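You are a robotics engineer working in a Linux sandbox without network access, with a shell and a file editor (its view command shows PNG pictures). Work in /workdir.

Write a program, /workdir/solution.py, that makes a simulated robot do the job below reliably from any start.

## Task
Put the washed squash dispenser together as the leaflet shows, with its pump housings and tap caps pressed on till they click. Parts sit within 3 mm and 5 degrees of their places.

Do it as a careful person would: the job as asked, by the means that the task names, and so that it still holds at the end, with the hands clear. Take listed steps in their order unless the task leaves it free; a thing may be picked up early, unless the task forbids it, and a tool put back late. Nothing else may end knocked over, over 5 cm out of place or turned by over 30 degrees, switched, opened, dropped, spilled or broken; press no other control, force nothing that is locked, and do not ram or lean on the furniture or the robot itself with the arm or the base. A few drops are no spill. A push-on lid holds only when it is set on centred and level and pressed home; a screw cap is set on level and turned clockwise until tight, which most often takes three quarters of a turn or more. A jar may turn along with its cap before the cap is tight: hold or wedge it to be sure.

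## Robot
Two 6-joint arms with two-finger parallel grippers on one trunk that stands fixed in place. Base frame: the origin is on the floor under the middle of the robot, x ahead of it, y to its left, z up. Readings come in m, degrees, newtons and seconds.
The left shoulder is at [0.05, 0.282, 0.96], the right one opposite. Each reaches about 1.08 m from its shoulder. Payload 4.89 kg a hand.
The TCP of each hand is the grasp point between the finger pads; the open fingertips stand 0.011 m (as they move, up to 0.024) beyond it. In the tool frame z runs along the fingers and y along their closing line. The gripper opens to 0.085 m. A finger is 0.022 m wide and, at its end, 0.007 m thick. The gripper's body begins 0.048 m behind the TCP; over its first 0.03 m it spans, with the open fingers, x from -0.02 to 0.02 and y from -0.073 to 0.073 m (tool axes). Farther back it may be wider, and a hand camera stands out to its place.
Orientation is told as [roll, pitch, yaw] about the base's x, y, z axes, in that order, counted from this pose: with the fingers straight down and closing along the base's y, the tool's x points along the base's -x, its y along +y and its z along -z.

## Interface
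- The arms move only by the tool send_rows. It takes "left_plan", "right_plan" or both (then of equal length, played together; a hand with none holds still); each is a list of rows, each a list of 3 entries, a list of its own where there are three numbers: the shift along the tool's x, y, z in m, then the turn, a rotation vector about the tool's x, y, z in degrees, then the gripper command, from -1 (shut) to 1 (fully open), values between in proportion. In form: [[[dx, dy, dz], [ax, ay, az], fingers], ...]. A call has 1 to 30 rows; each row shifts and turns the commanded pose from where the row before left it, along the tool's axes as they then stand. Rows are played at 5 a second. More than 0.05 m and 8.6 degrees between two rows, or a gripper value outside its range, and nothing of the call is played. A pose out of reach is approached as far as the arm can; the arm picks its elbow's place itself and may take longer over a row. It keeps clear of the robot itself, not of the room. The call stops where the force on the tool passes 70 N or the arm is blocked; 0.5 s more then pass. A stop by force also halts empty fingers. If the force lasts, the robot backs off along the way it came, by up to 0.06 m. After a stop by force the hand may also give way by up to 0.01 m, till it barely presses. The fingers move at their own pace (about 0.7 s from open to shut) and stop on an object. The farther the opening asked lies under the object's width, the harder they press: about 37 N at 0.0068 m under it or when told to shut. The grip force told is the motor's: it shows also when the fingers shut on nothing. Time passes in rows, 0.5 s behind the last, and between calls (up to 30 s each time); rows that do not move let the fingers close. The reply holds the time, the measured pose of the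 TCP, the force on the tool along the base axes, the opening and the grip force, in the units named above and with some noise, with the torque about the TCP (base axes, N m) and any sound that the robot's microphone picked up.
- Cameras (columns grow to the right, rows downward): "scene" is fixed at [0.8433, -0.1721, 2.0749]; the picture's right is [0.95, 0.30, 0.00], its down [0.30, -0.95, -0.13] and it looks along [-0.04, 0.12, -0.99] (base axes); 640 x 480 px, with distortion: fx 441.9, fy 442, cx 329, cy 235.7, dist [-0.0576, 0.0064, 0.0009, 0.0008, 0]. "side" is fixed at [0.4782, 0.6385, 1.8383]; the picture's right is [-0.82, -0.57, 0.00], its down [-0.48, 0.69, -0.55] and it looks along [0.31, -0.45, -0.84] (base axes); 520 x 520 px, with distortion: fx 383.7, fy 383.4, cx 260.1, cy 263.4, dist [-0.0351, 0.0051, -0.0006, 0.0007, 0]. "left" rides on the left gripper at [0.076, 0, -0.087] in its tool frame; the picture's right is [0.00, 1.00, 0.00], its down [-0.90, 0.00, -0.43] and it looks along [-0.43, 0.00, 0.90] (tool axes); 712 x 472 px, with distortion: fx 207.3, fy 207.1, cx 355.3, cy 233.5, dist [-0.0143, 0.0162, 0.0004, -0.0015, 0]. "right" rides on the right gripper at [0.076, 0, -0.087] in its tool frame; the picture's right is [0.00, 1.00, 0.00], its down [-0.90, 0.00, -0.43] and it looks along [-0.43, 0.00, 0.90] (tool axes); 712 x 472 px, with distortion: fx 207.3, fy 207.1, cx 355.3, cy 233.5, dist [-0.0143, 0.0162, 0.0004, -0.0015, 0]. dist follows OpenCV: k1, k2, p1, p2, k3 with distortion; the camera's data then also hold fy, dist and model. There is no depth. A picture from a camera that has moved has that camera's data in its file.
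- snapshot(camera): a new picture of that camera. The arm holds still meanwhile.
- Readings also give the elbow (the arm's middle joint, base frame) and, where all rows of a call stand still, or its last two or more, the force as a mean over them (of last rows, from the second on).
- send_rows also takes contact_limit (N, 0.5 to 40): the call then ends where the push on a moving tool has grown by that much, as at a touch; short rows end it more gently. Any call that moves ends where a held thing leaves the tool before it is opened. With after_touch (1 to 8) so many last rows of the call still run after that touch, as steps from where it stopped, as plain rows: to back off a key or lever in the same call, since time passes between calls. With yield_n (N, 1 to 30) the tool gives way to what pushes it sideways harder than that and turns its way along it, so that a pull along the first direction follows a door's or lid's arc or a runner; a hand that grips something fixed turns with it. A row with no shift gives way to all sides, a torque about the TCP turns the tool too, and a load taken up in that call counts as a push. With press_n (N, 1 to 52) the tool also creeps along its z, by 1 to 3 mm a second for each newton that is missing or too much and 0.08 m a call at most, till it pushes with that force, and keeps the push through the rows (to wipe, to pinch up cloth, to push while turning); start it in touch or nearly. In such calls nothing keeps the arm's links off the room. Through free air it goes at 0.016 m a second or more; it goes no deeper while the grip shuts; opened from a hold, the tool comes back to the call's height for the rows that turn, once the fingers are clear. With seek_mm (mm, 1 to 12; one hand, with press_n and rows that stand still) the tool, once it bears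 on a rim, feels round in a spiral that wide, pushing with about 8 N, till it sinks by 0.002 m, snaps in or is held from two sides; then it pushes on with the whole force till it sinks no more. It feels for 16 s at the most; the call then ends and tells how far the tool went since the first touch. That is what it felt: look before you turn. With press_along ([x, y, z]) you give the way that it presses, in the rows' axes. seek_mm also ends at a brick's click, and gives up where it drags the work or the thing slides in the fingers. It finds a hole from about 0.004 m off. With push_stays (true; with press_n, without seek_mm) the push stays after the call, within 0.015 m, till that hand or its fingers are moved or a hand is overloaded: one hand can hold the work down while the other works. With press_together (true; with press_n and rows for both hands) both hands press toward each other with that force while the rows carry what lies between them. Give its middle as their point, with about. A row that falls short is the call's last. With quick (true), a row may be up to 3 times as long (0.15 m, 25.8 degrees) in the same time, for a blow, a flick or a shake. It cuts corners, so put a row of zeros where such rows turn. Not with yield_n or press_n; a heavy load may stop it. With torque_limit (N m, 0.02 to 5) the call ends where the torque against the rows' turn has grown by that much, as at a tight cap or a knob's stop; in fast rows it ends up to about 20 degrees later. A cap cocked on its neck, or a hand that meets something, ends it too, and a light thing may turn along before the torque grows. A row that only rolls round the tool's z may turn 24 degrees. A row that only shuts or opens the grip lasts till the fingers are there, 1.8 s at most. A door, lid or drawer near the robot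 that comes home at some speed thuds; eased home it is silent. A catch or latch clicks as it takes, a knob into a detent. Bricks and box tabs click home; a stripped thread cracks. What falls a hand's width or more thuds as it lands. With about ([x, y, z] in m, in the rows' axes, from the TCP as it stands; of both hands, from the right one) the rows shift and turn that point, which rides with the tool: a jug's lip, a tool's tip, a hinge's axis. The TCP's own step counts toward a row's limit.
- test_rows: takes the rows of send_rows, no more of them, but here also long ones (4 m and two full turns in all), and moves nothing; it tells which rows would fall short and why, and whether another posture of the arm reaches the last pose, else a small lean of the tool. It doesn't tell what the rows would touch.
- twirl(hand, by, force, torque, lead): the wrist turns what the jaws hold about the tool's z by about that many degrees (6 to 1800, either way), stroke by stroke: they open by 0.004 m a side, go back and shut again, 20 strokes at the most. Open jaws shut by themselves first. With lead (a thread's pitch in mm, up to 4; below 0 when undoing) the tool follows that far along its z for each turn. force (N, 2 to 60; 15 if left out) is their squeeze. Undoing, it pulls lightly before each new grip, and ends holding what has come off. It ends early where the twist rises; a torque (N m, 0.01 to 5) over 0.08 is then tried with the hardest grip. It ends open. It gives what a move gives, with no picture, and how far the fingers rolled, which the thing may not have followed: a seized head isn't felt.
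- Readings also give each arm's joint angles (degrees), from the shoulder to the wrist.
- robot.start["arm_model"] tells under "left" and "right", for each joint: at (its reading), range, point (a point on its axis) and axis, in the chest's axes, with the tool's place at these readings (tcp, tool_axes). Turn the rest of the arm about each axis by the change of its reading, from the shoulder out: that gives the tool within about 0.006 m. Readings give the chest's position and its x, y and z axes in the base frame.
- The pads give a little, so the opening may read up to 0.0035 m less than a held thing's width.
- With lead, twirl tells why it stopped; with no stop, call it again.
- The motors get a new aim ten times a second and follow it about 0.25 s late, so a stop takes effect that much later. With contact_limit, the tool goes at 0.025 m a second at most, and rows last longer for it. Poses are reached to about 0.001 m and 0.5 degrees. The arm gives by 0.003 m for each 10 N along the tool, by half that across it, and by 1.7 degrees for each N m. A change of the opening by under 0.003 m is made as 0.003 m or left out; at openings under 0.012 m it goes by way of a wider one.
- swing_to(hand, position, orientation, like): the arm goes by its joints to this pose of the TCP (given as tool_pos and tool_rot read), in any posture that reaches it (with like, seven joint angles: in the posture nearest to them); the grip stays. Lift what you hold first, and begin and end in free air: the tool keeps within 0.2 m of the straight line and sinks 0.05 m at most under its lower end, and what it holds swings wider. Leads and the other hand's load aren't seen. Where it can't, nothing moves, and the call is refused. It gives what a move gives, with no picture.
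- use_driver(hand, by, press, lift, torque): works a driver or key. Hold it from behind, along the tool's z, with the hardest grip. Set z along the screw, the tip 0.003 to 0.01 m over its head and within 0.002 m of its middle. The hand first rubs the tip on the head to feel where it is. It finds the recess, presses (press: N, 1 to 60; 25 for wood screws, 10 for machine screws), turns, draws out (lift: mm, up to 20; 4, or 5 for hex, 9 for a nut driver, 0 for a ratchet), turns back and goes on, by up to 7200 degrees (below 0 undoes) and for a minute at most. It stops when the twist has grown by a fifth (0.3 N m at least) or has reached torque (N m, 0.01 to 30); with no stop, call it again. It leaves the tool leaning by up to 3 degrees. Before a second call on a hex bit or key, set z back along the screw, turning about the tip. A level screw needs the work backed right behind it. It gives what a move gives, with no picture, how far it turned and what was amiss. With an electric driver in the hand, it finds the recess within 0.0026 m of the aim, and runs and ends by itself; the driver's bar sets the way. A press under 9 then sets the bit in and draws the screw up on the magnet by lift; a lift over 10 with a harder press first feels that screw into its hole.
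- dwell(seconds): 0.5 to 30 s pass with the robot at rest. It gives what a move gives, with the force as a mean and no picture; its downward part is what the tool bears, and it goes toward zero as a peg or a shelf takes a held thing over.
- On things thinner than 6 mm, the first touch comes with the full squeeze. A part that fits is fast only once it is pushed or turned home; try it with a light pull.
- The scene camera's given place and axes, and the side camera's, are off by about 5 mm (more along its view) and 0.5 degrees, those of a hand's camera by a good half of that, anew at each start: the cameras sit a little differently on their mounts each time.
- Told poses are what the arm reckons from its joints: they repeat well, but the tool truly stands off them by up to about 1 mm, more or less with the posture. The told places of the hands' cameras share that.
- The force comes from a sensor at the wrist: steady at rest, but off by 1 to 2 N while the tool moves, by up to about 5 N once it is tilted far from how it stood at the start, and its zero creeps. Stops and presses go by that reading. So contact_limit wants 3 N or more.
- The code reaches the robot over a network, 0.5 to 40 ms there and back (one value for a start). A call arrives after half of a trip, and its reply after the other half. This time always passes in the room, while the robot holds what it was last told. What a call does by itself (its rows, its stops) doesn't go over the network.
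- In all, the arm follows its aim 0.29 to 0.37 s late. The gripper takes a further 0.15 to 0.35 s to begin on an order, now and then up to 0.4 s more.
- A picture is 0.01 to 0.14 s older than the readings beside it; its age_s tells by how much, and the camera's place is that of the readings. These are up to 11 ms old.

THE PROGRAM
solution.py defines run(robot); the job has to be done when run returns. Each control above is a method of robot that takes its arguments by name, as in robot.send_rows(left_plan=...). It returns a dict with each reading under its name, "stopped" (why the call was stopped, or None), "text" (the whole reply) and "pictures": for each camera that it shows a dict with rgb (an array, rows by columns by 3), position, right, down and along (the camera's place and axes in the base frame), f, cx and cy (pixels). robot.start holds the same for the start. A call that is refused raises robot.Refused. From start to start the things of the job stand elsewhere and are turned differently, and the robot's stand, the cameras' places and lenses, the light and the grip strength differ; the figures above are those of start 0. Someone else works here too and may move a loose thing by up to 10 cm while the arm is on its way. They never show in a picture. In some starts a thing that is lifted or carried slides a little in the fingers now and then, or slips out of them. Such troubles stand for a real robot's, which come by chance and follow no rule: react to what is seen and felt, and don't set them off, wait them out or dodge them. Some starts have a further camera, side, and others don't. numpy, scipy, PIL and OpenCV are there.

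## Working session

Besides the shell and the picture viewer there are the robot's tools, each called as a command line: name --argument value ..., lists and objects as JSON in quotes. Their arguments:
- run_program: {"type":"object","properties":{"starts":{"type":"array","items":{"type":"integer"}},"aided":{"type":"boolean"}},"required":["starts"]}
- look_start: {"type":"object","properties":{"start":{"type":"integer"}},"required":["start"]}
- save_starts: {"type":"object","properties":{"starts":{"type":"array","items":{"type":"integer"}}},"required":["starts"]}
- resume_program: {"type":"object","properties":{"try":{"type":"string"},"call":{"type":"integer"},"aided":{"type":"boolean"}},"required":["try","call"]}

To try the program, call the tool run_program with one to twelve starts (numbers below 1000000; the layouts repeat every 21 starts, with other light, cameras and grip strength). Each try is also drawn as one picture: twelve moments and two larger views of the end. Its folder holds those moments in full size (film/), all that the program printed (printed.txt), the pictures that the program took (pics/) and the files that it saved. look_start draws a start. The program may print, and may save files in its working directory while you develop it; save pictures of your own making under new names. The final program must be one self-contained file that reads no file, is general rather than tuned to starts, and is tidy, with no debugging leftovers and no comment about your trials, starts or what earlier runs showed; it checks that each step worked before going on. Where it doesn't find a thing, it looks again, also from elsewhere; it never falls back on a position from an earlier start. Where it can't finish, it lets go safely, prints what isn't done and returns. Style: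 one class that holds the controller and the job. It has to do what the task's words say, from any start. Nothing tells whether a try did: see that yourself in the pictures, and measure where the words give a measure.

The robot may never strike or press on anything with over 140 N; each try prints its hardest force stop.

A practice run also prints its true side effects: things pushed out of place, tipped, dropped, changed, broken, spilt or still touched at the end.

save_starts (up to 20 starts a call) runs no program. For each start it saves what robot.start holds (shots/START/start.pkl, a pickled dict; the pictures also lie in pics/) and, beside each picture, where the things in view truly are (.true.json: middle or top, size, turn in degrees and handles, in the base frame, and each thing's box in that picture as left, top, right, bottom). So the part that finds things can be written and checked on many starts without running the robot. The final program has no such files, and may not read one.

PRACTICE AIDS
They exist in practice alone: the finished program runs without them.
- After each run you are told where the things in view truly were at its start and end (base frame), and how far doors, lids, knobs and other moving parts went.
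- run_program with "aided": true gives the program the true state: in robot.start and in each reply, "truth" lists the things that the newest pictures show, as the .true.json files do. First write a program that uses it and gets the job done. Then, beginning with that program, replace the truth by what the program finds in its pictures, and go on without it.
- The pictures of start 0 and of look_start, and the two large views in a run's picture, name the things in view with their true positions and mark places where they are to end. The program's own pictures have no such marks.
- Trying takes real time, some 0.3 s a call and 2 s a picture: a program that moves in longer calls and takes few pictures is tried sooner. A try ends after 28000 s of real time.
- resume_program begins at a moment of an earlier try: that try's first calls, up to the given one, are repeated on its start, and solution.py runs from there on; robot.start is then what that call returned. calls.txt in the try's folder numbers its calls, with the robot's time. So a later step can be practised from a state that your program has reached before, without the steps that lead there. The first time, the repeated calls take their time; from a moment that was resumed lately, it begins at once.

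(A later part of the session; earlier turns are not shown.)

```bash
cd /workdir && cat src/a_geometry.py src/b_outlines.py src/c_parts.py
```

```text
"""Puts the squash dispenser together in the leaflet's order.

Each part is found with the hand cameras, gripped with the fingers leaning, measured in the hand,
lowered on to its seat by touch and checked there before the next one is fetched.
"""
from itertools import product
from types import SimpleNamespace as Record

import cv2
import numpy as np
from scipy.spatial.transform import Rotation

MM = 0.001
UP = np.array([0.0, 0.0, 1.0])
TABLE = 0.74
SIDE = {"left": 1, "right": -1}

# ---------------------------------------------------------------- poses


def frame(position=(0, 0, 0), rotation=None):
    pose = np.eye(4)
    pose[:3, 3] = position
    if rotation is not None:
        pose[:3, :3] = rotation
    return pose


def turn(axes, degrees):
    return Rotation.from_euler(axes, degrees, degrees=True).as_matrix()


def spin(vector):
    return Rotation.from_rotvec(vector, degrees=True).as_matrix()


def spin_of(rotation):
    return Rotation.from_matrix(rotation).as_rotvec(degrees=True)


def upright(position=(0, 0, 0), yaw=0.0):
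    return frame(position, turn("z", yaw))


def shifted(poses, shift):
    poses = poses.copy()
    poses[..., :3, 3] += shift
    return poses


def inverse(pose):
    return frame(-pose[:3, :3].T @ pose[:3, 3], pose[:3, :3].T)


def apply(poses, points):
    return np.asarray(points) @ np.swapaxes(poses[..., :3, :3], -1, -2) + (
        poses[..., None, :3, 3] if poses.ndim > 2 else poses[:3, 3])


def yaw_of(pose):
    return np.degrees(np.arctan2(pose[1, 0], pose[0, 0]))


def tilt_of(poses):
    return np.degrees(np.arccos(np.clip(poses[..., 2, 2], -1, 1)))


def apart(first, second):
    return np.linalg.norm(first[..., :3, 3] - second[..., :3, 3], axis=-1)


def angle_between(first, second):
    trace = (first[..., :3, :3] * second[..., :3, :3]).sum((-1, -2))
    return np.degrees(np.arccos(np.clip((trace - 1) / 2, -1, 1)))


# ---------------------------------------------------------------- arm and hand
# A posture is: pan (degrees), how far the forearm's end is out and up from the shoulder (m),
# and the wrist's pitch, swing and roll (degrees).

FINGERS_DOWN = np.diag([-1.0, 1.0, -1.0])
UPPER_ARM, FOREARM, WRIST_ASIDE, WRIST_AHEAD, HAND = 0.425, 0.392, 0.134, 0.1, 0.242
STRETCH = UPPER_ARM + FOREARM
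OPEN = 0.085
CAMERA_MOUNT = frame([0.0764, 0, -0.0868], turn("y", -25.57) @ turn("z", 90))


def leaning(heading, lean):
    """Tool axes with the camera towards the heading, the fingers leaning that way and closing level."""
    return turn("yz", [-lean, heading]) @ FINGERS_DOWN @ turn("z", 180)


def shoulder(hand):
    return np.array([0.06, 0.42 * SIDE[hand], 0.96])


def posture_for(hand, poses):
    x, y, z = (poses[..., :3, i] for i in range(3))
    wrist = poses[..., :3, 3] - HAND * z - shoulder(hand)
    radius = np.maximum(np.hypot(wrist[..., 0], wrist[..., 1]), WRIST_ASIDE)
    pan = np.arctan2(wrist[..., 1], wrist[..., 0]) + SIDE[hand] * np.arcsin(WRIST_ASIDE / radius)
    ahead = np.stack([np.cos(pan), np.sin(pan), 0 * pan], -1)
    left = np.cross(UP, ahead)
    axis = np.cross(z, left)
    axis /= np.linalg.norm(axis, axis=-1, keepdims=True) + 1e-9
    wrist = wrist - WRIST_AHEAD * axis
    pitch = np.arctan2(axis[..., 2], (axis * ahead).sum(-1))
    swing = np.arcsin(np.clip((z * left).sum(-1), -1, 1))
    roll = np.arctan2((axis * y).sum(-1), -(axis * x).sum(-1))
    return np.stack([np.degrees(pan), (wrist * ahead).sum(-1), wrist[..., 2], *np.degrees([pitch, swing, roll])], -1)


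def arm_at(hand, postures):
    """Tool poses for postures, and the corners of the arm from the elbow to the wrist."""
    pan, out, up, pitch, swing, roll = np.moveaxis(postures[..., None], -2, 0)
    pan, pitch, swing, roll = np.radians([pan, pitch, swing, roll])
    ahead = np.concatenate([np.cos(pan), np.sin(pan), 0 * pan], -1)
    left = np.cross(UP, ahead)
    span = np.hypot(out, up)
    lift = np.arctan2(out, up) - np.arccos(np.clip((span**2 + UPPER_ARM**2 - FOREARM**2) / (2 * span * UPPER_ARM), -1, 1))
    elbow = shoulder(hand) + UPPER_ARM * (ahead * np.sin(lift) + UP * np.cos(lift))
    first = shoulder(hand) + out * ahead + up * UP
    second = first - SIDE[hand] * WRIST_ASIDE * left
    axis = ahead * np.cos(pitch) + UP * np.sin(pitch)
    third = second + WRIST_AHEAD * axis
    z = (ahead * np.sin(pitch) - UP * np.cos(pitch)) * np.cos(swing) + left * np.sin(swing)
    x = -axis * np.cos(roll) - np.cross(z, axis) * np.sin(roll)
    poses = np.zeros(z.shape[:-1] + (4, 4))
    poses[..., :3, :] = np.stack([x, np.cross(z, x), z, third + HAND * z], -1)
    poses[..., 3, 3] = 1
    return poses, np.stack([elbow, first, second, third], -2)


def strain(postures, spare=1.0):
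    """The cost of postures that come near the arm's limits; endless where less than the spare is left."""
    pan, out, up, pitch, swing, roll = np.moveaxis(postures, -1, 0)
    room = np.stack([(STRETCH - 0.002 - np.hypot(out, up)) / 0.008, (out - 0.12) / 0.02, (70 - np.abs(pan)) / 3,
                     (65 - np.abs(pitch - 20)) / 3, (66 - np.abs(swing)) / 3, (169 - np.abs(roll)) / 3], -1)
    return np.where(room.min(-1) < spare, np.inf, (np.clip(1 - room / 6, 0, 1) ** 2).sum(-1))


def raised(posture, height):
    """The posture with the wrist that much higher, drawn in as far as the arm's length asks."""
    pan, out, up, *wrist = posture
    return np.array([pan, min(out, np.sqrt((STRETCH - 0.01) ** 2 - (up + height) ** 2)), up + height, *wrist])


def through(hand, postures, step):
    """Postures a row apart on the straight legs between these ones."""
    path = []
    for start, end in zip(postures, postures[1:]):
        poses = arm_at(hand, np.linspace(start, end, 21))[0]
        rows = 20 * max(apart(poses[1:], poses[:-1]).max() / step, angle_between(poses[1:], poses[:-1]).max() / 8)
        path.extend(np.linspace(start, end, int(rows) + 2)[1:])


def fingertip(gap):
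    """How far the fingertips stand beyond the TCP at this opening."""
    return np.sqrt(0.0575**2 - (gap / 2 - 0.0055) ** 2) - 0.033


def pinch(point, heading, lean, gap):
    """The tool's pose with the point under the pads and the lowest finger corner level with it."""
    axes = leaning(heading, lean)
    edge = axes @ [-0.009 * np.clip(lean / 45, -1, 1), 0, fingertip(gap)]
    corner = axes @ [-0.011 * np.sign(lean), 0, fingertip(gap)]
    return frame(np.array(point) - [edge[0], edge[1], corner[2]], axes)


def hand_blocks(gap):
    """Convex pieces that cover the gripper as its own camera sees it (tool axes)."""
    y, tip = gap / 2 / MM, fingertip(gap) / MM
    outlines = [(12, [(y, tip), (y + 8, tip), (y + 8, tip - 38), (y, tip - 38)]),
                (8, [(y + 6, tip - 6), (y + 14, tip - 12), (y + 15, tip - 38), (y + 28, tip - 46), (y + 6, tip - 50)]),
                (19, [(y + 1, tip - 42), (y + 13, tip - 38), (y + 16, tip - 46), (20, -80), (5, -75)]),
                (14, [(y + 18, tip - 46), (y + 31, tip - 45), (max(y + 30, 60), -75), (y + 18, -75)]),
                (20, [(0, -48), (24, -48), (30, -75), (0, -75)])]
    return [np.array([(x, side * b, c) for x in (-half, half) for b, c in points]) * MM
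            for half, points in outlines for side in (-1, 1)]


def finger_balls(gap):
    """Balls (x, y, z, radius in tool axes) that fill the two fingers."""
    y, tip = gap / 2 / MM, fingertip(gap) / MM
    balls = [(x, y + 4, tip - back, 4) for x in (-7.5, 7.5) for back in (3.5, 14, 25, 36)]
    balls += [(0, y + 6, tip - 15, 8), (0, y + 8, tip - 30, 9)]
    return np.array([(x, side * b, c, r) for x, b, c, r in balls for side in (-1, 1)]) * MM


def body_balls(gap):
    """Balls that fill the rest of the hand: knuckles, palm, camera and shaft."""
    y, tip = gap / 2 / MM, fingertip(gap) / MM
    pairs = [(x, b, c, r) for x in (-8, 8) for b, c, r in
             ((y + 10, tip - 48, 11), (y + 24, tip - 51, 9), (max(y + 20, 48), -72, 12), (32, -74, 14), (12, -62, 14))]
    pairs += [(x, 10, c, 13) for x in (-49, -36) for c in (-90, -108)] + [(0, 12, -105, 34)]
    middle = [(81, 0, -97, 22), (55, 0, -112, 16), (0, 0, -135, 41), (0, 0, -170, 44), (0, 0, -205, 52)]
    return np.array([(x, side * b, c, r) for x, b, c, r in pairs for side in (-1, 1)] + middle) * MM


# ---------------------------------------------------------------- solids (mm, in the part's frame)


def box(colour, half_x, half_y, low, high, at=(0, 0), radius=0, wall=np.inf):
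    return Record(colour=colour, centre=np.array([*at, (low + high) / 2]) * MM, radius=radius * MM, wall=wall * MM,
                  half=np.array([half_x, half_y, (high - low) / 2]) * MM)


def rod(colour, radius, low, high, at=(0, 0), wall=np.inf):
    return box(colour, 0, 0, low, high, at, radius, wall)


def distance(solid, points):
    """Signed distance from points to a solid."""
    x, y, z = np.moveaxis(np.abs(points - solid.centre) - solid.half, -1, 0)
    flat = np.hypot(np.maximum(x, 0), np.maximum(y, 0)) + np.minimum(np.maximum(x, y), 0) - solid.radius
    flat = np.maximum(flat, -flat - solid.wall)
    return np.hypot(np.maximum(flat, 0), np.maximum(z, 0)) + np.minimum(np.maximum(flat, z), 0)


def skin(solid, spacing=0.03):
    """Points that are spread over a solid, its corners included."""
    x, y, z = (np.linspace(-half, half, int(np.ceil(2 * half / spacing)) + 1) for half in solid.half)
    if solid.radius:
        angles = np.linspace(0, 2 * np.pi, 12, endpoint=False)
        return solid.centre + [(solid.radius * np.cos(a), solid.radius * np.sin(a), c) for a in angles for c in z]
    return solid.centre + list(product(x, y, z))


# ---------------------------------------------------------------- outlines (mm, in the part's frame)
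# An edge is (points, tangents, outward directions, channel); eye is the camera's place.

HUBS = (63, -63)
TAP = (-128, 0)
BOWL_MIDDLE = (-21, 0)


def ring(radius, z, colour, inward=False, at=(0, 0), keep=None):
    angle = np.linspace(0, 2 * np.pi, int(np.clip(2.5 * radius, 20, 64)), endpoint=False)
    out = np.c_[np.cos(angle), np.sin(angle), 0 * angle]
    points = np.array([*at, z]) + radius * out
    chosen = np.ones(len(out), bool) if keep is None else keep(points, -out if inward else out)
    return points[chosen], np.cross(UP, out)[chosen], (-out if inward else out)[chosen], colour


def stroke(a, b, out, colour, count=16):
    a, b = np.array(a, float), np.array(b, float)
    along = np.linspace(0.08, 0.92, count)[:, None]
    return (a + (b - a) * along, np.tile((b - a) / np.linalg.norm(b - a), (count, 1)),
            np.tile(np.array(out, float), (count, 1)), colour)


def facing(eye, wanted=True):
    return lambda points, out: (((eye - points) * out).sum(1) > 0) == wanted


def flanks(eye, radius, low, high, colour, at=(0, 0)):
    """The two straight sides of a cylinder's silhouette."""
    away = eye[:2] - at
    if np.linalg.norm(away) * (high - low) < 4 * np.linalg.norm(eye - [*at, high]) or np.linalg.norm(away) < 1.5 * radius:
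        return []
    edges = []
    for side in (-1, 1):
        angle = np.arctan2(away[1], away[0]) + side * np.arccos(radius / np.linalg.norm(away))
        out = np.array([np.cos(angle), np.sin(angle), 0])
        foot = np.array([*at, 0]) + radius * out
        edges.append(stroke(foot + low * UP, foot + high * UP, out, colour, 6))
    return edges


def drum(eye, radius, low, high, colour):
    return [ring(radius, high, colour, keep=facing(eye, eye[2] < high)),
            ring(radius, low, colour, keep=facing(eye, eye[2] > low))] + flanks(eye, radius, low, high, colour)


def slab(eye, half_x, half_y, low, high, colour, centre=0.0):
    edges = []
    for out, along in (((1, 0), (0, 1)), ((-1, 0), (0, 1)), ((0, 1), (1, 0)), ((0, -1), (1, 0))):
        middle = np.array(out) * (half_x, half_y) + (centre, 0)
        reach = np.array(along) * (half_x, half_y)
        z = low if (eye[:2] - middle) @ out > 0 else high
        edges.append(stroke([*(middle - reach), z], [*(middle + reach), z], [*out, 0], colour,
                            int(8 + reach.sum() / 4)))
    return edges


def offset(edges, eye, shift):
    return [(points + shift, *rest) for points, *rest in edges(eye - shift)]


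def seal_edges(eye):
    return drum(eye, 29, 0.5, 9.3, "red") + [ring(23.1, 9, "red", True, keep=facing(eye, False)),
                                             ring(23.1, 0.5, "red", True, keep=facing(eye))]


def bush_edges(eye):
    return [ring(5.95, 14, "white"), ring(3.2, 14, "white", True)]


def shaded_bush_edges(eye):
    return [ring(6, 14, "any"), ring(3.6, 0, "any", True)]


def impeller_edges(eye):
    return drum(eye, 17.9, 0, 6.5, "dark")


def housing_edges(eye):
    return drum(eye, 25.3, 0.3, 27.3, "blue") + [ring(6.3, 40, "blue", True)]


def tube_edges(eye):
    return [ring(6, 64, "white"), ring(3.8, 64, "white", True)] + flanks(eye, 6, 20, 60, "white")


def piston_edges(eye):
    return ([ring(5.9, 44, "white", keep=facing(eye, False)), ring(6.8, 0.5, "red", keep=facing(eye))]
            + flanks(eye, 6, 24, 44, "white") + flanks(eye, 6.8, 0, 22, "red"))


def cap_edges(eye):
    return drum(eye, 16.8, 0, 24, "dark") + drum(eye, 9.7, 24, 30, "red")


def pan_edges(eye):
    return slab(eye, 28, 105, 0.5, 21.7, "dark")


def grid_edges(eye):
    return slab(eye, 23.5, 100.5, 0, 17, "steel")


def lid_edges(eye):
    return slab(eye, 71.7, 58.7, 7.7, 10, "dark")


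def tap_edges(eye):
    return [ring(12.3, 44, "white", at=TAP), ring(7.5, 44, "white", True, at=TAP)]


def rim_edges(eye):
    return slab(eye, 70.2, 56.7, 134.7, 134.7, "white", BOWL_MIDDLE[0])


def bowl_edges(eye):
    return [ring(35, 9.7, "light", keep=facing(eye, False)), ring(29.6, 9.7, "light", True)] + tap_edges(eye) + rim_edges(eye)


def base_edges(eye, housings=()):
    """housings: the sides (y) of the hubs that a housing hides."""
    edges = []
    for y in HUBS:
        edges += offset(housing_edges, eye, [0, y, 159.5]) if y in housings else [ring(21.8, 163, "light", at=(0, y))]
    if eye[0] < 50:
        edges.append(stroke([55.4, -115, 133.5], [55.4, 115, 133.5], [1, 0, 0], "dark", 30))
    z = 0 if eye[0] < -171 else 10
    if eye[0] < -80:
        edges.append(stroke([-171.4, -128, z], [-171.4, 128, z], [-1, 0, 0], "dark", 30))
    for side in (-1, 1):
        if side * eye[1] < 120:
            edges.append(stroke([-85, side * 129, 139], [45, side * 129, 139], [0, side, 0], "dark", 20))
        if eye[0] < -100:
            z = 0 if side * eye[1] > 130 else 10
            edges.append(stroke([-171, side * 130.4, z], [-105, side * 130.4, z], [0, side, 0], "dark", 10))
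    return edges


# Straight edges of one open finger and the palm: two ends, the outward direction and the number of samples.
GRIPPER_LINES = [
    ((12.09, -71.54, -59.43), (12.11, -73.58, -43.15), (0.7, -0.7, -0.1), 16),
    ((-11.56, -59.94, -55.39), (-11.58, -61.69, -41.83), (-0.5, 0.8, 0.1), 12),
    ((17.04, -39.35, -54.9), (16.9, -30.83, -64.94), (0.2, -0.7, -0.6), 12),
    ((16.66, -30.55, -46.85), (16.7, -21.04, -57.95), (0.0, 0.8, 0.7), 12),
    ((-9.12, -41.9, 3.91), (-9.94, -42.29, -25.84), (-0.4, 0.9, 0.0), 12),
    ((7.1, -42.06, 10.6), (-6.6, -42.23, 10.95), (0.0, 0.9, 0.4), 6),
    ((11.85, -47.55, 7.58), (10.74, -42.38, 8.99), (0.8, 0.0, 0.6), 5),
    ((7.38, -55.86, -10.14), (7.2, -56.02, -21.95), (0.6, -0.8, 0.0), 6),
    ((7.48, -66.29, -32.35), (6.66, -61.72, -29.75), (0.7, -0.2, 0.7), 6),
    ((10.01, -14.39, -47.32), (9.82, -8.0, -47.19), (0.5, 0.0, 0.9), 6),
    ((9.91, -6.28, -47.7), (9.72, -1.28, -48.94), (0.4, 0.2, 0.9), 5),
]


def gripper_edges(eye):
    return [stroke(*(np.array(line[:3]) * [1, side, 1]), "dark", line[3]) for line in GRIPPER_LINES for side in (-1, 1)]


# ---------------------------------------------------------------- the parts
# The base's frame lies on the table between the hubs with x to the back; a bowl's lies in its hole.

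ROUND = 0
DECK = 0.135
LEANS = {40: 0.0, 32: 0.2, 48: 0.3, 24: 0.6, 55: 0.8, 14: 1.2, -15: 1.4, -24: 1.0, -32: 1.0, -40: 1.2}


def kind(name, solids, edges=None, period=ROUND, grips=(), parent="base", seats=(), rim=0, **more):
    """A sort of part and how it is fitted; lengths are given in mm.

    period: the turn after which it looks the same. grips: point, heading and width of each pinch.
    seats: its places in the parent's frame. rim: how far over the seat it first meets it when off centre.
    play: its room to the sides there. above: how high over the seat it arrives. aside: how far it is held
    aside to see the seat. guide: the parent's edges that show the seat. force: the hardest push that it gets.
    slant: the sideways share of that push. clicks: it is home when it snaps. foot: its height over the table."""
    more = {"play": 0.5, "above": 35, "aside": 30, "guide": None, "force": 15, "slant": 0.0, "clicks": False,
            "foot": 0, "held_edges": edges, "heavy": False, **more}
    more.update({key: more[key] * MM for key in ("play", "above", "aside", "foot")})
    grasps = [Record(point=np.array(point) * MM, width=width * MM, opening=min(OPEN, (width + 16) * MM), cost=cost,
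                     tool=pinch(np.array(point) * MM, heading, lean, width * MM))
              for point, heading, width in grips for lean, cost in LEANS.items()]
    return Record(name=name, solids=solids, edges=edges, period=period, grasps=grasps, parent=parent,
                  seats=[frame(np.array(seat) * MM) for seat in seats], rim=rim * MM,
                  turns=np.array([upright(yaw=yaw) for yaw in range(0, 360, period or 10)]),
                  skin=np.vstack([skin(solid) for solid in solids]), **more)


def on_hubs(z):
    return [(0, y, z) for y in HUBS]


BASE = kind("base", [box("", 76, 130, 0, 139, (-21, 0)), box("dark", 113, 130, 0, 19, (-58, 0))]
            + [rod("pale", 22, 135, 165, (0, y)) for y in HUBS], base_edges, 360)
RACK = kind("rack", [box("blue", 20, 50, 0, 20)], period=180)
PAN = kind("drip pan", [box("dark", 28, 105, 0, 22)], pan_edges, 180,
           [((0, y, 11), 0, 3) for y in (103.5, -103.5)], seats=[(-132, 0, 12)], rim=7, play=0.9, force=5)
GRID = kind("drip grid", [box("pale", 23.5, 100.5, 0, 17), box("", 11, 7, 17, 31)], grid_edges, 180,
            [((0, 0, 20), 0, 13)], seats=[(-132, 0, 16)], rim=18, play=0.9, above=45, force=6)
SEAL = kind("bowl seal", [rod("red", 29, 0, 10, wall=6)], seal_edges,
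            grips=[((0, y, 5), 0, 6) for y in (25.5, -25.5)], seats=on_hubs(160), rim=5, force=6)
BUSH = kind("pump bush", [rod("pale", 6, 0, 14)], bush_edges, grips=[((0, 0, 4), 0, 12)],
            seats=on_hubs(165), rim=15, held_edges=shaded_bush_edges, force=25)
IMPELLER = kind("impeller", [rod("dark", 18, 0, 12)], impeller_edges, grips=[((0, 0, 3), 0, 36)],
                seats=on_hubs(165), rim=14)
HOUSING = kind("pump housing", [rod("blue", 25.7, 0, 28), rod("", 10.3, 28, 41)], housing_edges,
               grips=[((0, 0, 8), 0, 51.5)], seats=on_hubs(160), rim=5, above=40, force=55, clicks=True)
TUBE = kind("spray tube", [rod("pale", 6, 0, 64)], tube_edges, grips=[((0, 0, 25), 0, 12)], parent="pump housing",
            seats=[(0, 0, 26.5)], rim=14, play=0.4, guide=housing_edges, foot=5, force=25)
BOWL = kind("dispenser bowl", [box("pale", 70, 57, 0, 135, BOWL_MIDDLE), rod("pale", 12.4, 0, 44, TAP)],
            bowl_edges, 360,
            [((-21, y, 115), heading, 3) for y in (55.5, -55.5) for heading in (0, 180)]
            + [((x, 0, 115), heading, 3) for x in (47.5, -89.5) for heading in (90, -90)],
            seats=on_hubs(135), rim=10, play=0.8, above=128, force=6, heavy=True)
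PISTON = kind("tap piston", [rod("red", 7, 0, 22), rod("pale", 6, 22, 45)], piston_edges, grips=[((0, 0, 36), 0, 12)],
              parent="dispenser bowl", seats=[(*TAP, 12)], rim=32, above=50, guide=tap_edges, force=6)
CAP = kind("tap cap", [rod("dark", 17, 0, 24.5), rod("red", 10, 24.5, 31)], cap_edges, grips=[((0, 0, 5), 0, 34)],
           parent="dispenser bowl", seats=[(*TAP, 38)], rim=6, guide=tap_edges, force=50, slant=0.8, clicks=True)
LID = kind("bowl lid", [box("dark", 72, 59, 0, 10), box("", 30, 6, 10, 29)], lid_edges, 180,
           [((0, 0, 15), 0, 12), ((0, 0, 15), 90, 60)], parent="dispenser bowl", seats=[(*BOWL_MIDDLE, 127.3)],
           rim=7.7, play=0.7, aside=90, guide=rim_edges, force=10)

LEAFLET_ORDER = (PAN, GRID, SEAL, SEAL, BUSH, BUSH, IMPELLER, IMPELLER, HOUSING, HOUSING, TUBE, TUBE,
                 BOWL, BOWL, PISTON, PISTON, CAP, CAP, LID, LID)
SEARCH_ORDER = (BOWL, LID, PAN, GRID, HOUSING, TUBE, RACK, SEAL, CAP, IMPELLER, PISTON, BUSH)

# What the arms keep out of: in the base's frame the table, the pins, the leaflet, the wall and its shelf ...
ROOM = ([box("", 450, 700, -300, 0, (120, 0)), box("", 200, 320, 0, 110, (380, 440)), box("", 170, 320, 0, 320, (410, 440)),
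         box("", 1500, 100, -700, 2000, (0, -950)), box("", 400, 200, -700, 480, (-975, -785))]
        + [rod("", 3, 165, 180, (0, y)) for y in HUBS])
# ... and in the robot's frame its trunk and the arm that rests.
TRUNK = box("", 160, 160, 0, 1700)
RESTING_ARM = {hand: box("", 330, 140, 950, 1500, (180, -350 * SIDE[hand])) for hand in SIDE}
```

```bash
cd /workdir && cat src/d_cameras.py src/e_finder.py
```

```text
# ---------------------------------------------------------------- cameras

# Each channel is a mix of red, green and blue in which a part stands out from what lies round it.
CHANNELS = {"dark": (-0.5, -0.5, 0), "light": (0.33, 0.33, 0.33), "any": (0.33, 0.33, 0.33),
            "white": (0, 0, 1), "red": (1, -1.3, 0), "blue": (-0.55, 0, 1), "steel": (-1.1, 0, 1.6)}


def make_view(picture, pose):
    rgb = np.asarray(picture["rgb"])
    return Record(rgb=rgb, pose=pose, focal=np.array([picture["f"], picture.get("fy", picture["f"])]),
                  centre=np.array([picture["cx"], picture["cy"]]), dist=np.array(picture.get("dist", [0.0] * 5)),
                  free=np.ones(rgb.shape[:2], np.uint8), channels={})


def project(view, points):
    local = (points - view.pose[:3, 3]) @ view.pose[:3, :3]
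    depth = np.maximum(local[..., 2], 1e-3)
    x, y = local[..., 0] / depth, local[..., 1] / depth
    r2 = np.minimum(x * x + y * y, 5.0)
    k1, k2, p1, p2, k3 = view.dist
    gain = 1 + r2 * (k1 + r2 * (k2 + r2 * k3))
    bent = np.stack([x * gain + 2 * p1 * x * y + p2 * (r2 + 2 * x * x),
                     y * gain + p1 * (r2 + 2 * y * y) + 2 * p2 * x * y], -1)
    return np.clip(bent * view.focal + view.centre, -5000, 5000)


def sample(image, pixels, mode=cv2.INTER_LINEAR):
    grid = pixels.astype(np.float32).reshape(-1, pixels.shape[-2], 2)
    values = cv2.remap(image, grid, None, mode, borderMode=cv2.BORDER_CONSTANT, borderValue=0)
    return values.reshape(pixels.shape[:-1] + image.shape[2:])


def cover(view, points, margin=3):
    """Mark the convex hull of these points as hiding what lies behind it."""
    hull = cv2.convexHull(project(view, points).astype(np.int32))
    cv2.fillConvexPoly(view.free, hull, 0)
    cv2.polylines(view.free, [hull], True, 0, 2 * margin + 1)


def channel(view, name):
    if name not in view.channels:
        mix = view.rgb.astype(np.float32) @ np.array(CHANNELS[name], np.float32)
        view.channels[name] = cv2.GaussianBlur(mix, (0, 0), 0.6)
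    return view.channels[name]


def match_edges(view, edges, pose, reach):
    """For each visible outline point the nearest strong edge along its normal in the picture."""
    steps = np.arange(-reach - 1, reach + 1.01, 0.25)
    found = []
    for points, tangents, outs, colour in edges(apply(inverse(pose), view.pose[:3, 3]) / MM):
        if not len(points):
            continue
        world = apply(pose, points * MM)
        pixels = project(view, world)
        seen = sample(view.free, pixels, cv2.INTER_NEAREST) > 0
        if not seen.any():
            continue
        world, pixels = world[seen], pixels[seen]
        along = project(view, world + 1e-4 * tangents[seen] @ pose[:3, :3].T) - pixels
        along /= np.linalg.norm(along, axis=1, keepdims=True) + 1e-12
        normal = along[:, ::-1] * [-1, 1]
        outward = project(view, world + 1e-4 * outs[seen] @ pose[:3, :3].T) - pixels
        normal *= np.where((normal * outward).sum(1) < 0, -1, 1)[:, None]
        line = pixels[:, None] + steps[:, None] * normal[:, None]
        profile = sum(sample(channel(view, colour), line + k * along[:, None], cv2.INTER_CUBIC) for k in (-1, 0, 1)) / 3
        drop = profile[:, :-4] - profile[:, 4:]
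        if colour == "any":
            drop = np.abs(drop)
        before, here, after = drop[:, :-2], drop[:, 1:-1], drop[:, 2:]
        merit = here * ((here >= before) & (here > after)) * np.exp(-0.5 * (steps[3:-3] / reach) ** 2)
        best = np.arange(len(merit)), merit.argmax(1)
        offset = steps[3:-3][best[1]] + 0.125 * (before - after)[best] / np.minimum((before - 2 * here + after)[best], -1e-6)
        strength = np.where(merit[best] > 0, here[best], 0)
        found.append(np.c_[points[seen] * MM, pixels + np.clip(offset, -reach - 1, reach + 1)[:, None] * normal, normal, strength])
    return np.vstack(found) if found else np.zeros((0, 8))


def fit(edges, views, guess, spread, reaches=(6, 4, 2.5, 1.5)):
    """Move a part from the guess till its outline lies on the edges in the views.

    spread: how far the guess may be off along (mm) and about (degrees) the part's axes."""
    def moved(x):
        return guess @ frame(x[:3] * MM, spin(x[3:]))

    def misses(x):
        pose = moved(x)
        return np.concatenate([((project(view, apply(pose, m[:, :3])) - m[:, 3:5]) * m[:, 5:7]).sum(1)
                               for view, m in zip(views, matches)])

    x, stiffness = np.zeros(6), 1 / np.maximum(spread, 1e-3) ** 2
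    for reach in reaches:
        matches = [match_edges(view, edges, moved(x), reach) for view in views]
        strength = np.concatenate([m[:, 7] for m in matches])
        if len(strength) < 8:
            return Record(pose=guess, score=0.0, count=0, doubt=np.array(spread, float))
        trust = np.clip((strength - 2) / 10, 0, 1)
        miss = misses(x)
        slope = np.stack([(misses(x + 1e-3 * step) - miss) / 1e-3 for step in np.eye(6)], 1)
        change = np.zeros(6)
        for width in np.geomspace(reach, max(0.35, reach / 6), 6):
            weight = trust / (1 + ((miss + slope @ change) / width) ** 2) / max(1.0, reach / 2) ** 2
            normal = slope.T @ (slope * weight[:, None]) + np.diag(stiffness)
            change = -np.linalg.solve(normal, slope.T @ (weight * miss) + stiffness * x)
        x = x + change
    good = (np.abs(misses(x)) < 0.8) & (strength > 4)
    return Record(pose=moved(x), score=good.mean(), count=int(good.sum()), doubt=np.sqrt(np.diag(np.linalg.inv(normal))))


def camera_mount(picture):
    """Where a hand's camera truly sits, from how it sees the open fingers."""
    seen = fit(gripper_edges, [make_view(picture, CAMERA_MOUNT)], np.eye(4), [3, 3, 3, 0.3, 0.3, 0.3], (20, 14, 8, 4, 2, 1.5))
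    return inverse(seen.pose) @ CAMERA_MOUNT


# ---------------------------------------------------------------- finding parts on the table

COLOURS = ("red", "blue", "dark", "pale")


def plane(area, cell, z=0.0, border=0):
    """A grid of points at the height z over an area and so many cells beyond it."""
    counts = [int(half / cell) + border for half in area.half]
    x, y = np.meshgrid(*(cell * np.arange(-count, count + 1) for count in counts), indexing="ij")
    return apply(area.pose, np.stack([x, y, np.full_like(x, z)], -1).reshape(-1, 3)).reshape(*x.shape, 3)


def tell_colours(view, table):
    """Note for each pixel how far it is red, blue, dark or pale beside the wood of the table."""
    levels = np.log(cv2.GaussianBlur(view.rgb.astype(np.float32), (0, 0), 0.6) + 12)
    pixels = project(view, plane(table, 0.01))
    wood = sample(levels, pixels)[sample(view.free, pixels, cv2.INTER_NEAREST) > 0]
    wood = wood if len(wood) > 20 else levels.reshape(-1, 3)
    warmth = wood[:, 0] - wood[:, 2]
    r, g, b = np.moveaxis(levels - np.median(wood[warmth >= np.median(warmth)], 0), -1, 0)
    red = np.clip((r - g - 0.1) / 0.35, 0, 1)
    blue = np.clip((b - r - 0.55) / 0.4, 0, 1)
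    grey = np.clip((b - r - 0.1) / 0.17, 0, 1) * (1 - blue)
    dim, black = (np.clip((-(r + g + b) / 3 - start) / 0.35, 0, 1) for start in (0.15, 0.5))
    dark = np.maximum(dim * grey, black * (1 - red) * (1 - blue))
    view.colours = np.stack([red, blue, dark, grey * (1 - black)], -1).astype(np.float32)


def colours_at(views, points):
    """For a grid of points: how far the views agree on each colour, and how far one of them rules it out."""
    total, weights, absent = 0, 1e-6, 0
    for view in views:
        pixels = project(view, points)
        seen, colours = sample(view.free, pixels, cv2.INTER_NEAREST)[..., None], sample(view.colours, pixels)
        weight = seen / ((points - view.pose[:3, 3]) ** 2).sum(-1, keepdims=True)
        total, weights = total + weight * colours, weights + weight
        absent = np.maximum(absent, seen * (1 - colours))
    return Record(present=np.float32(total / weights), absent=np.float32(np.where(weights > 1e-3, absent, 0.6)))


def candidates(sort, views, area, count, rest):
    """Likely poses in the area, with their scores: there each of the part's solids is filled with
    its colour, and that colour ends round it. rest: how the part lies on the table."""
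    corners = apply(rest, sort.skin)
    size = np.hypot(corners[:, 0], corners[:, 1]).max()
    cell = 0.002 if size < 0.04 else 0.004
    period = sort.period if tilt_of(rest) % 180 < 1 else 360
    yaws = np.arange(0, max(period, 1), np.degrees(2.5 * cell / size))
    heights = corners[:, 2].min() + np.ptp(corners[:, 2]) * np.array([0.1, 0.45, 0.9])
    border = int(size / cell) + 6
    layers = [colours_at(views, plane(area, cell, z, border)) for z in heights]
    near = np.stack([plane(Record(pose=np.eye(4), half=(0, 0)), cell, z, border) for z in heights])

    def share(images, masks):
        return sum(cv2.filter2D(image, -1, mask / masks.sum())[border:-border, border:-border]
                   for image, mask in zip(images, masks) if mask.any())

    def match(solid, points):
        colour, depth = COLOURS.index(solid.colour), distance(solid, points) / cell
        inside = np.clip(0.5 - depth, 0, 1)
        round_it = (np.abs(depth - 2.8) < 1.3) * (inside.max((1, 2), keepdims=True) > 0.5)
        return (share([layer.present[..., colour] for layer in layers], inside)
                * share([layer.absent[..., colour] for layer in layers], 1.0 * round_it) ** 2)

    places = plane(area, cell)
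    for sector in np.array_split(yaws, max(1, period // 60)):
        scores = [np.min([match(solid, apply(inverse(upright(yaw=yaw) @ rest), near))
                          for solid in sort.solids if solid.colour], 0) for yaw in sector]
        best, which = np.max(scores, 0), np.argmax(scores, 0)
        for _ in range(count):
            at = np.unravel_index(best.argmax(), best.shape)
            yield Record(score=best[at], pose=upright(places[at], yaw_of(area.pose) + sector[which[at]]) @ rest)
            best[np.linalg.norm(places - places[at], axis=-1) < max(size, 0.015)] = -1


def on_table(sort, slack):
    """How far a fit may move a part that stands on the table (mm, degrees)."""
    return [slack, slack, 0.5, 0.01, 0.01, 0.01 if sort.period == ROUND else slack]


def find(sort, views, area, count=1):
    """The best poses of a sort of part in the area, by its colours and its outline together."""
    found = sorted(candidates(sort, views, area, count + 2, frame(sort.foot * UP)), key=lambda each: -each.score)[:count + 6]
    for each in found if sort.edges else ():
        outline = fit(sort.edges, views, each.pose, on_table(sort, 4), (5, 3, 2, 1.5))
        each.pose, each.score = outline.pose, each.score * outline.score
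    chosen = []
    for each in sorted(found, key=lambda each: -each.score):
        if not any(overlap(sort, each.pose, other.pose) for other in chosen):
            chosen.append(each)
    return chosen[:count]


def overlap(sort, first, second):
    middle, body = apply(inverse(second) @ first, sort.solids[0].centre), sort.solids[0]
    return np.hypot(*(middle - body.centre)[:2]) < 1.9 * (body.half[:2].min() + body.radius)
```

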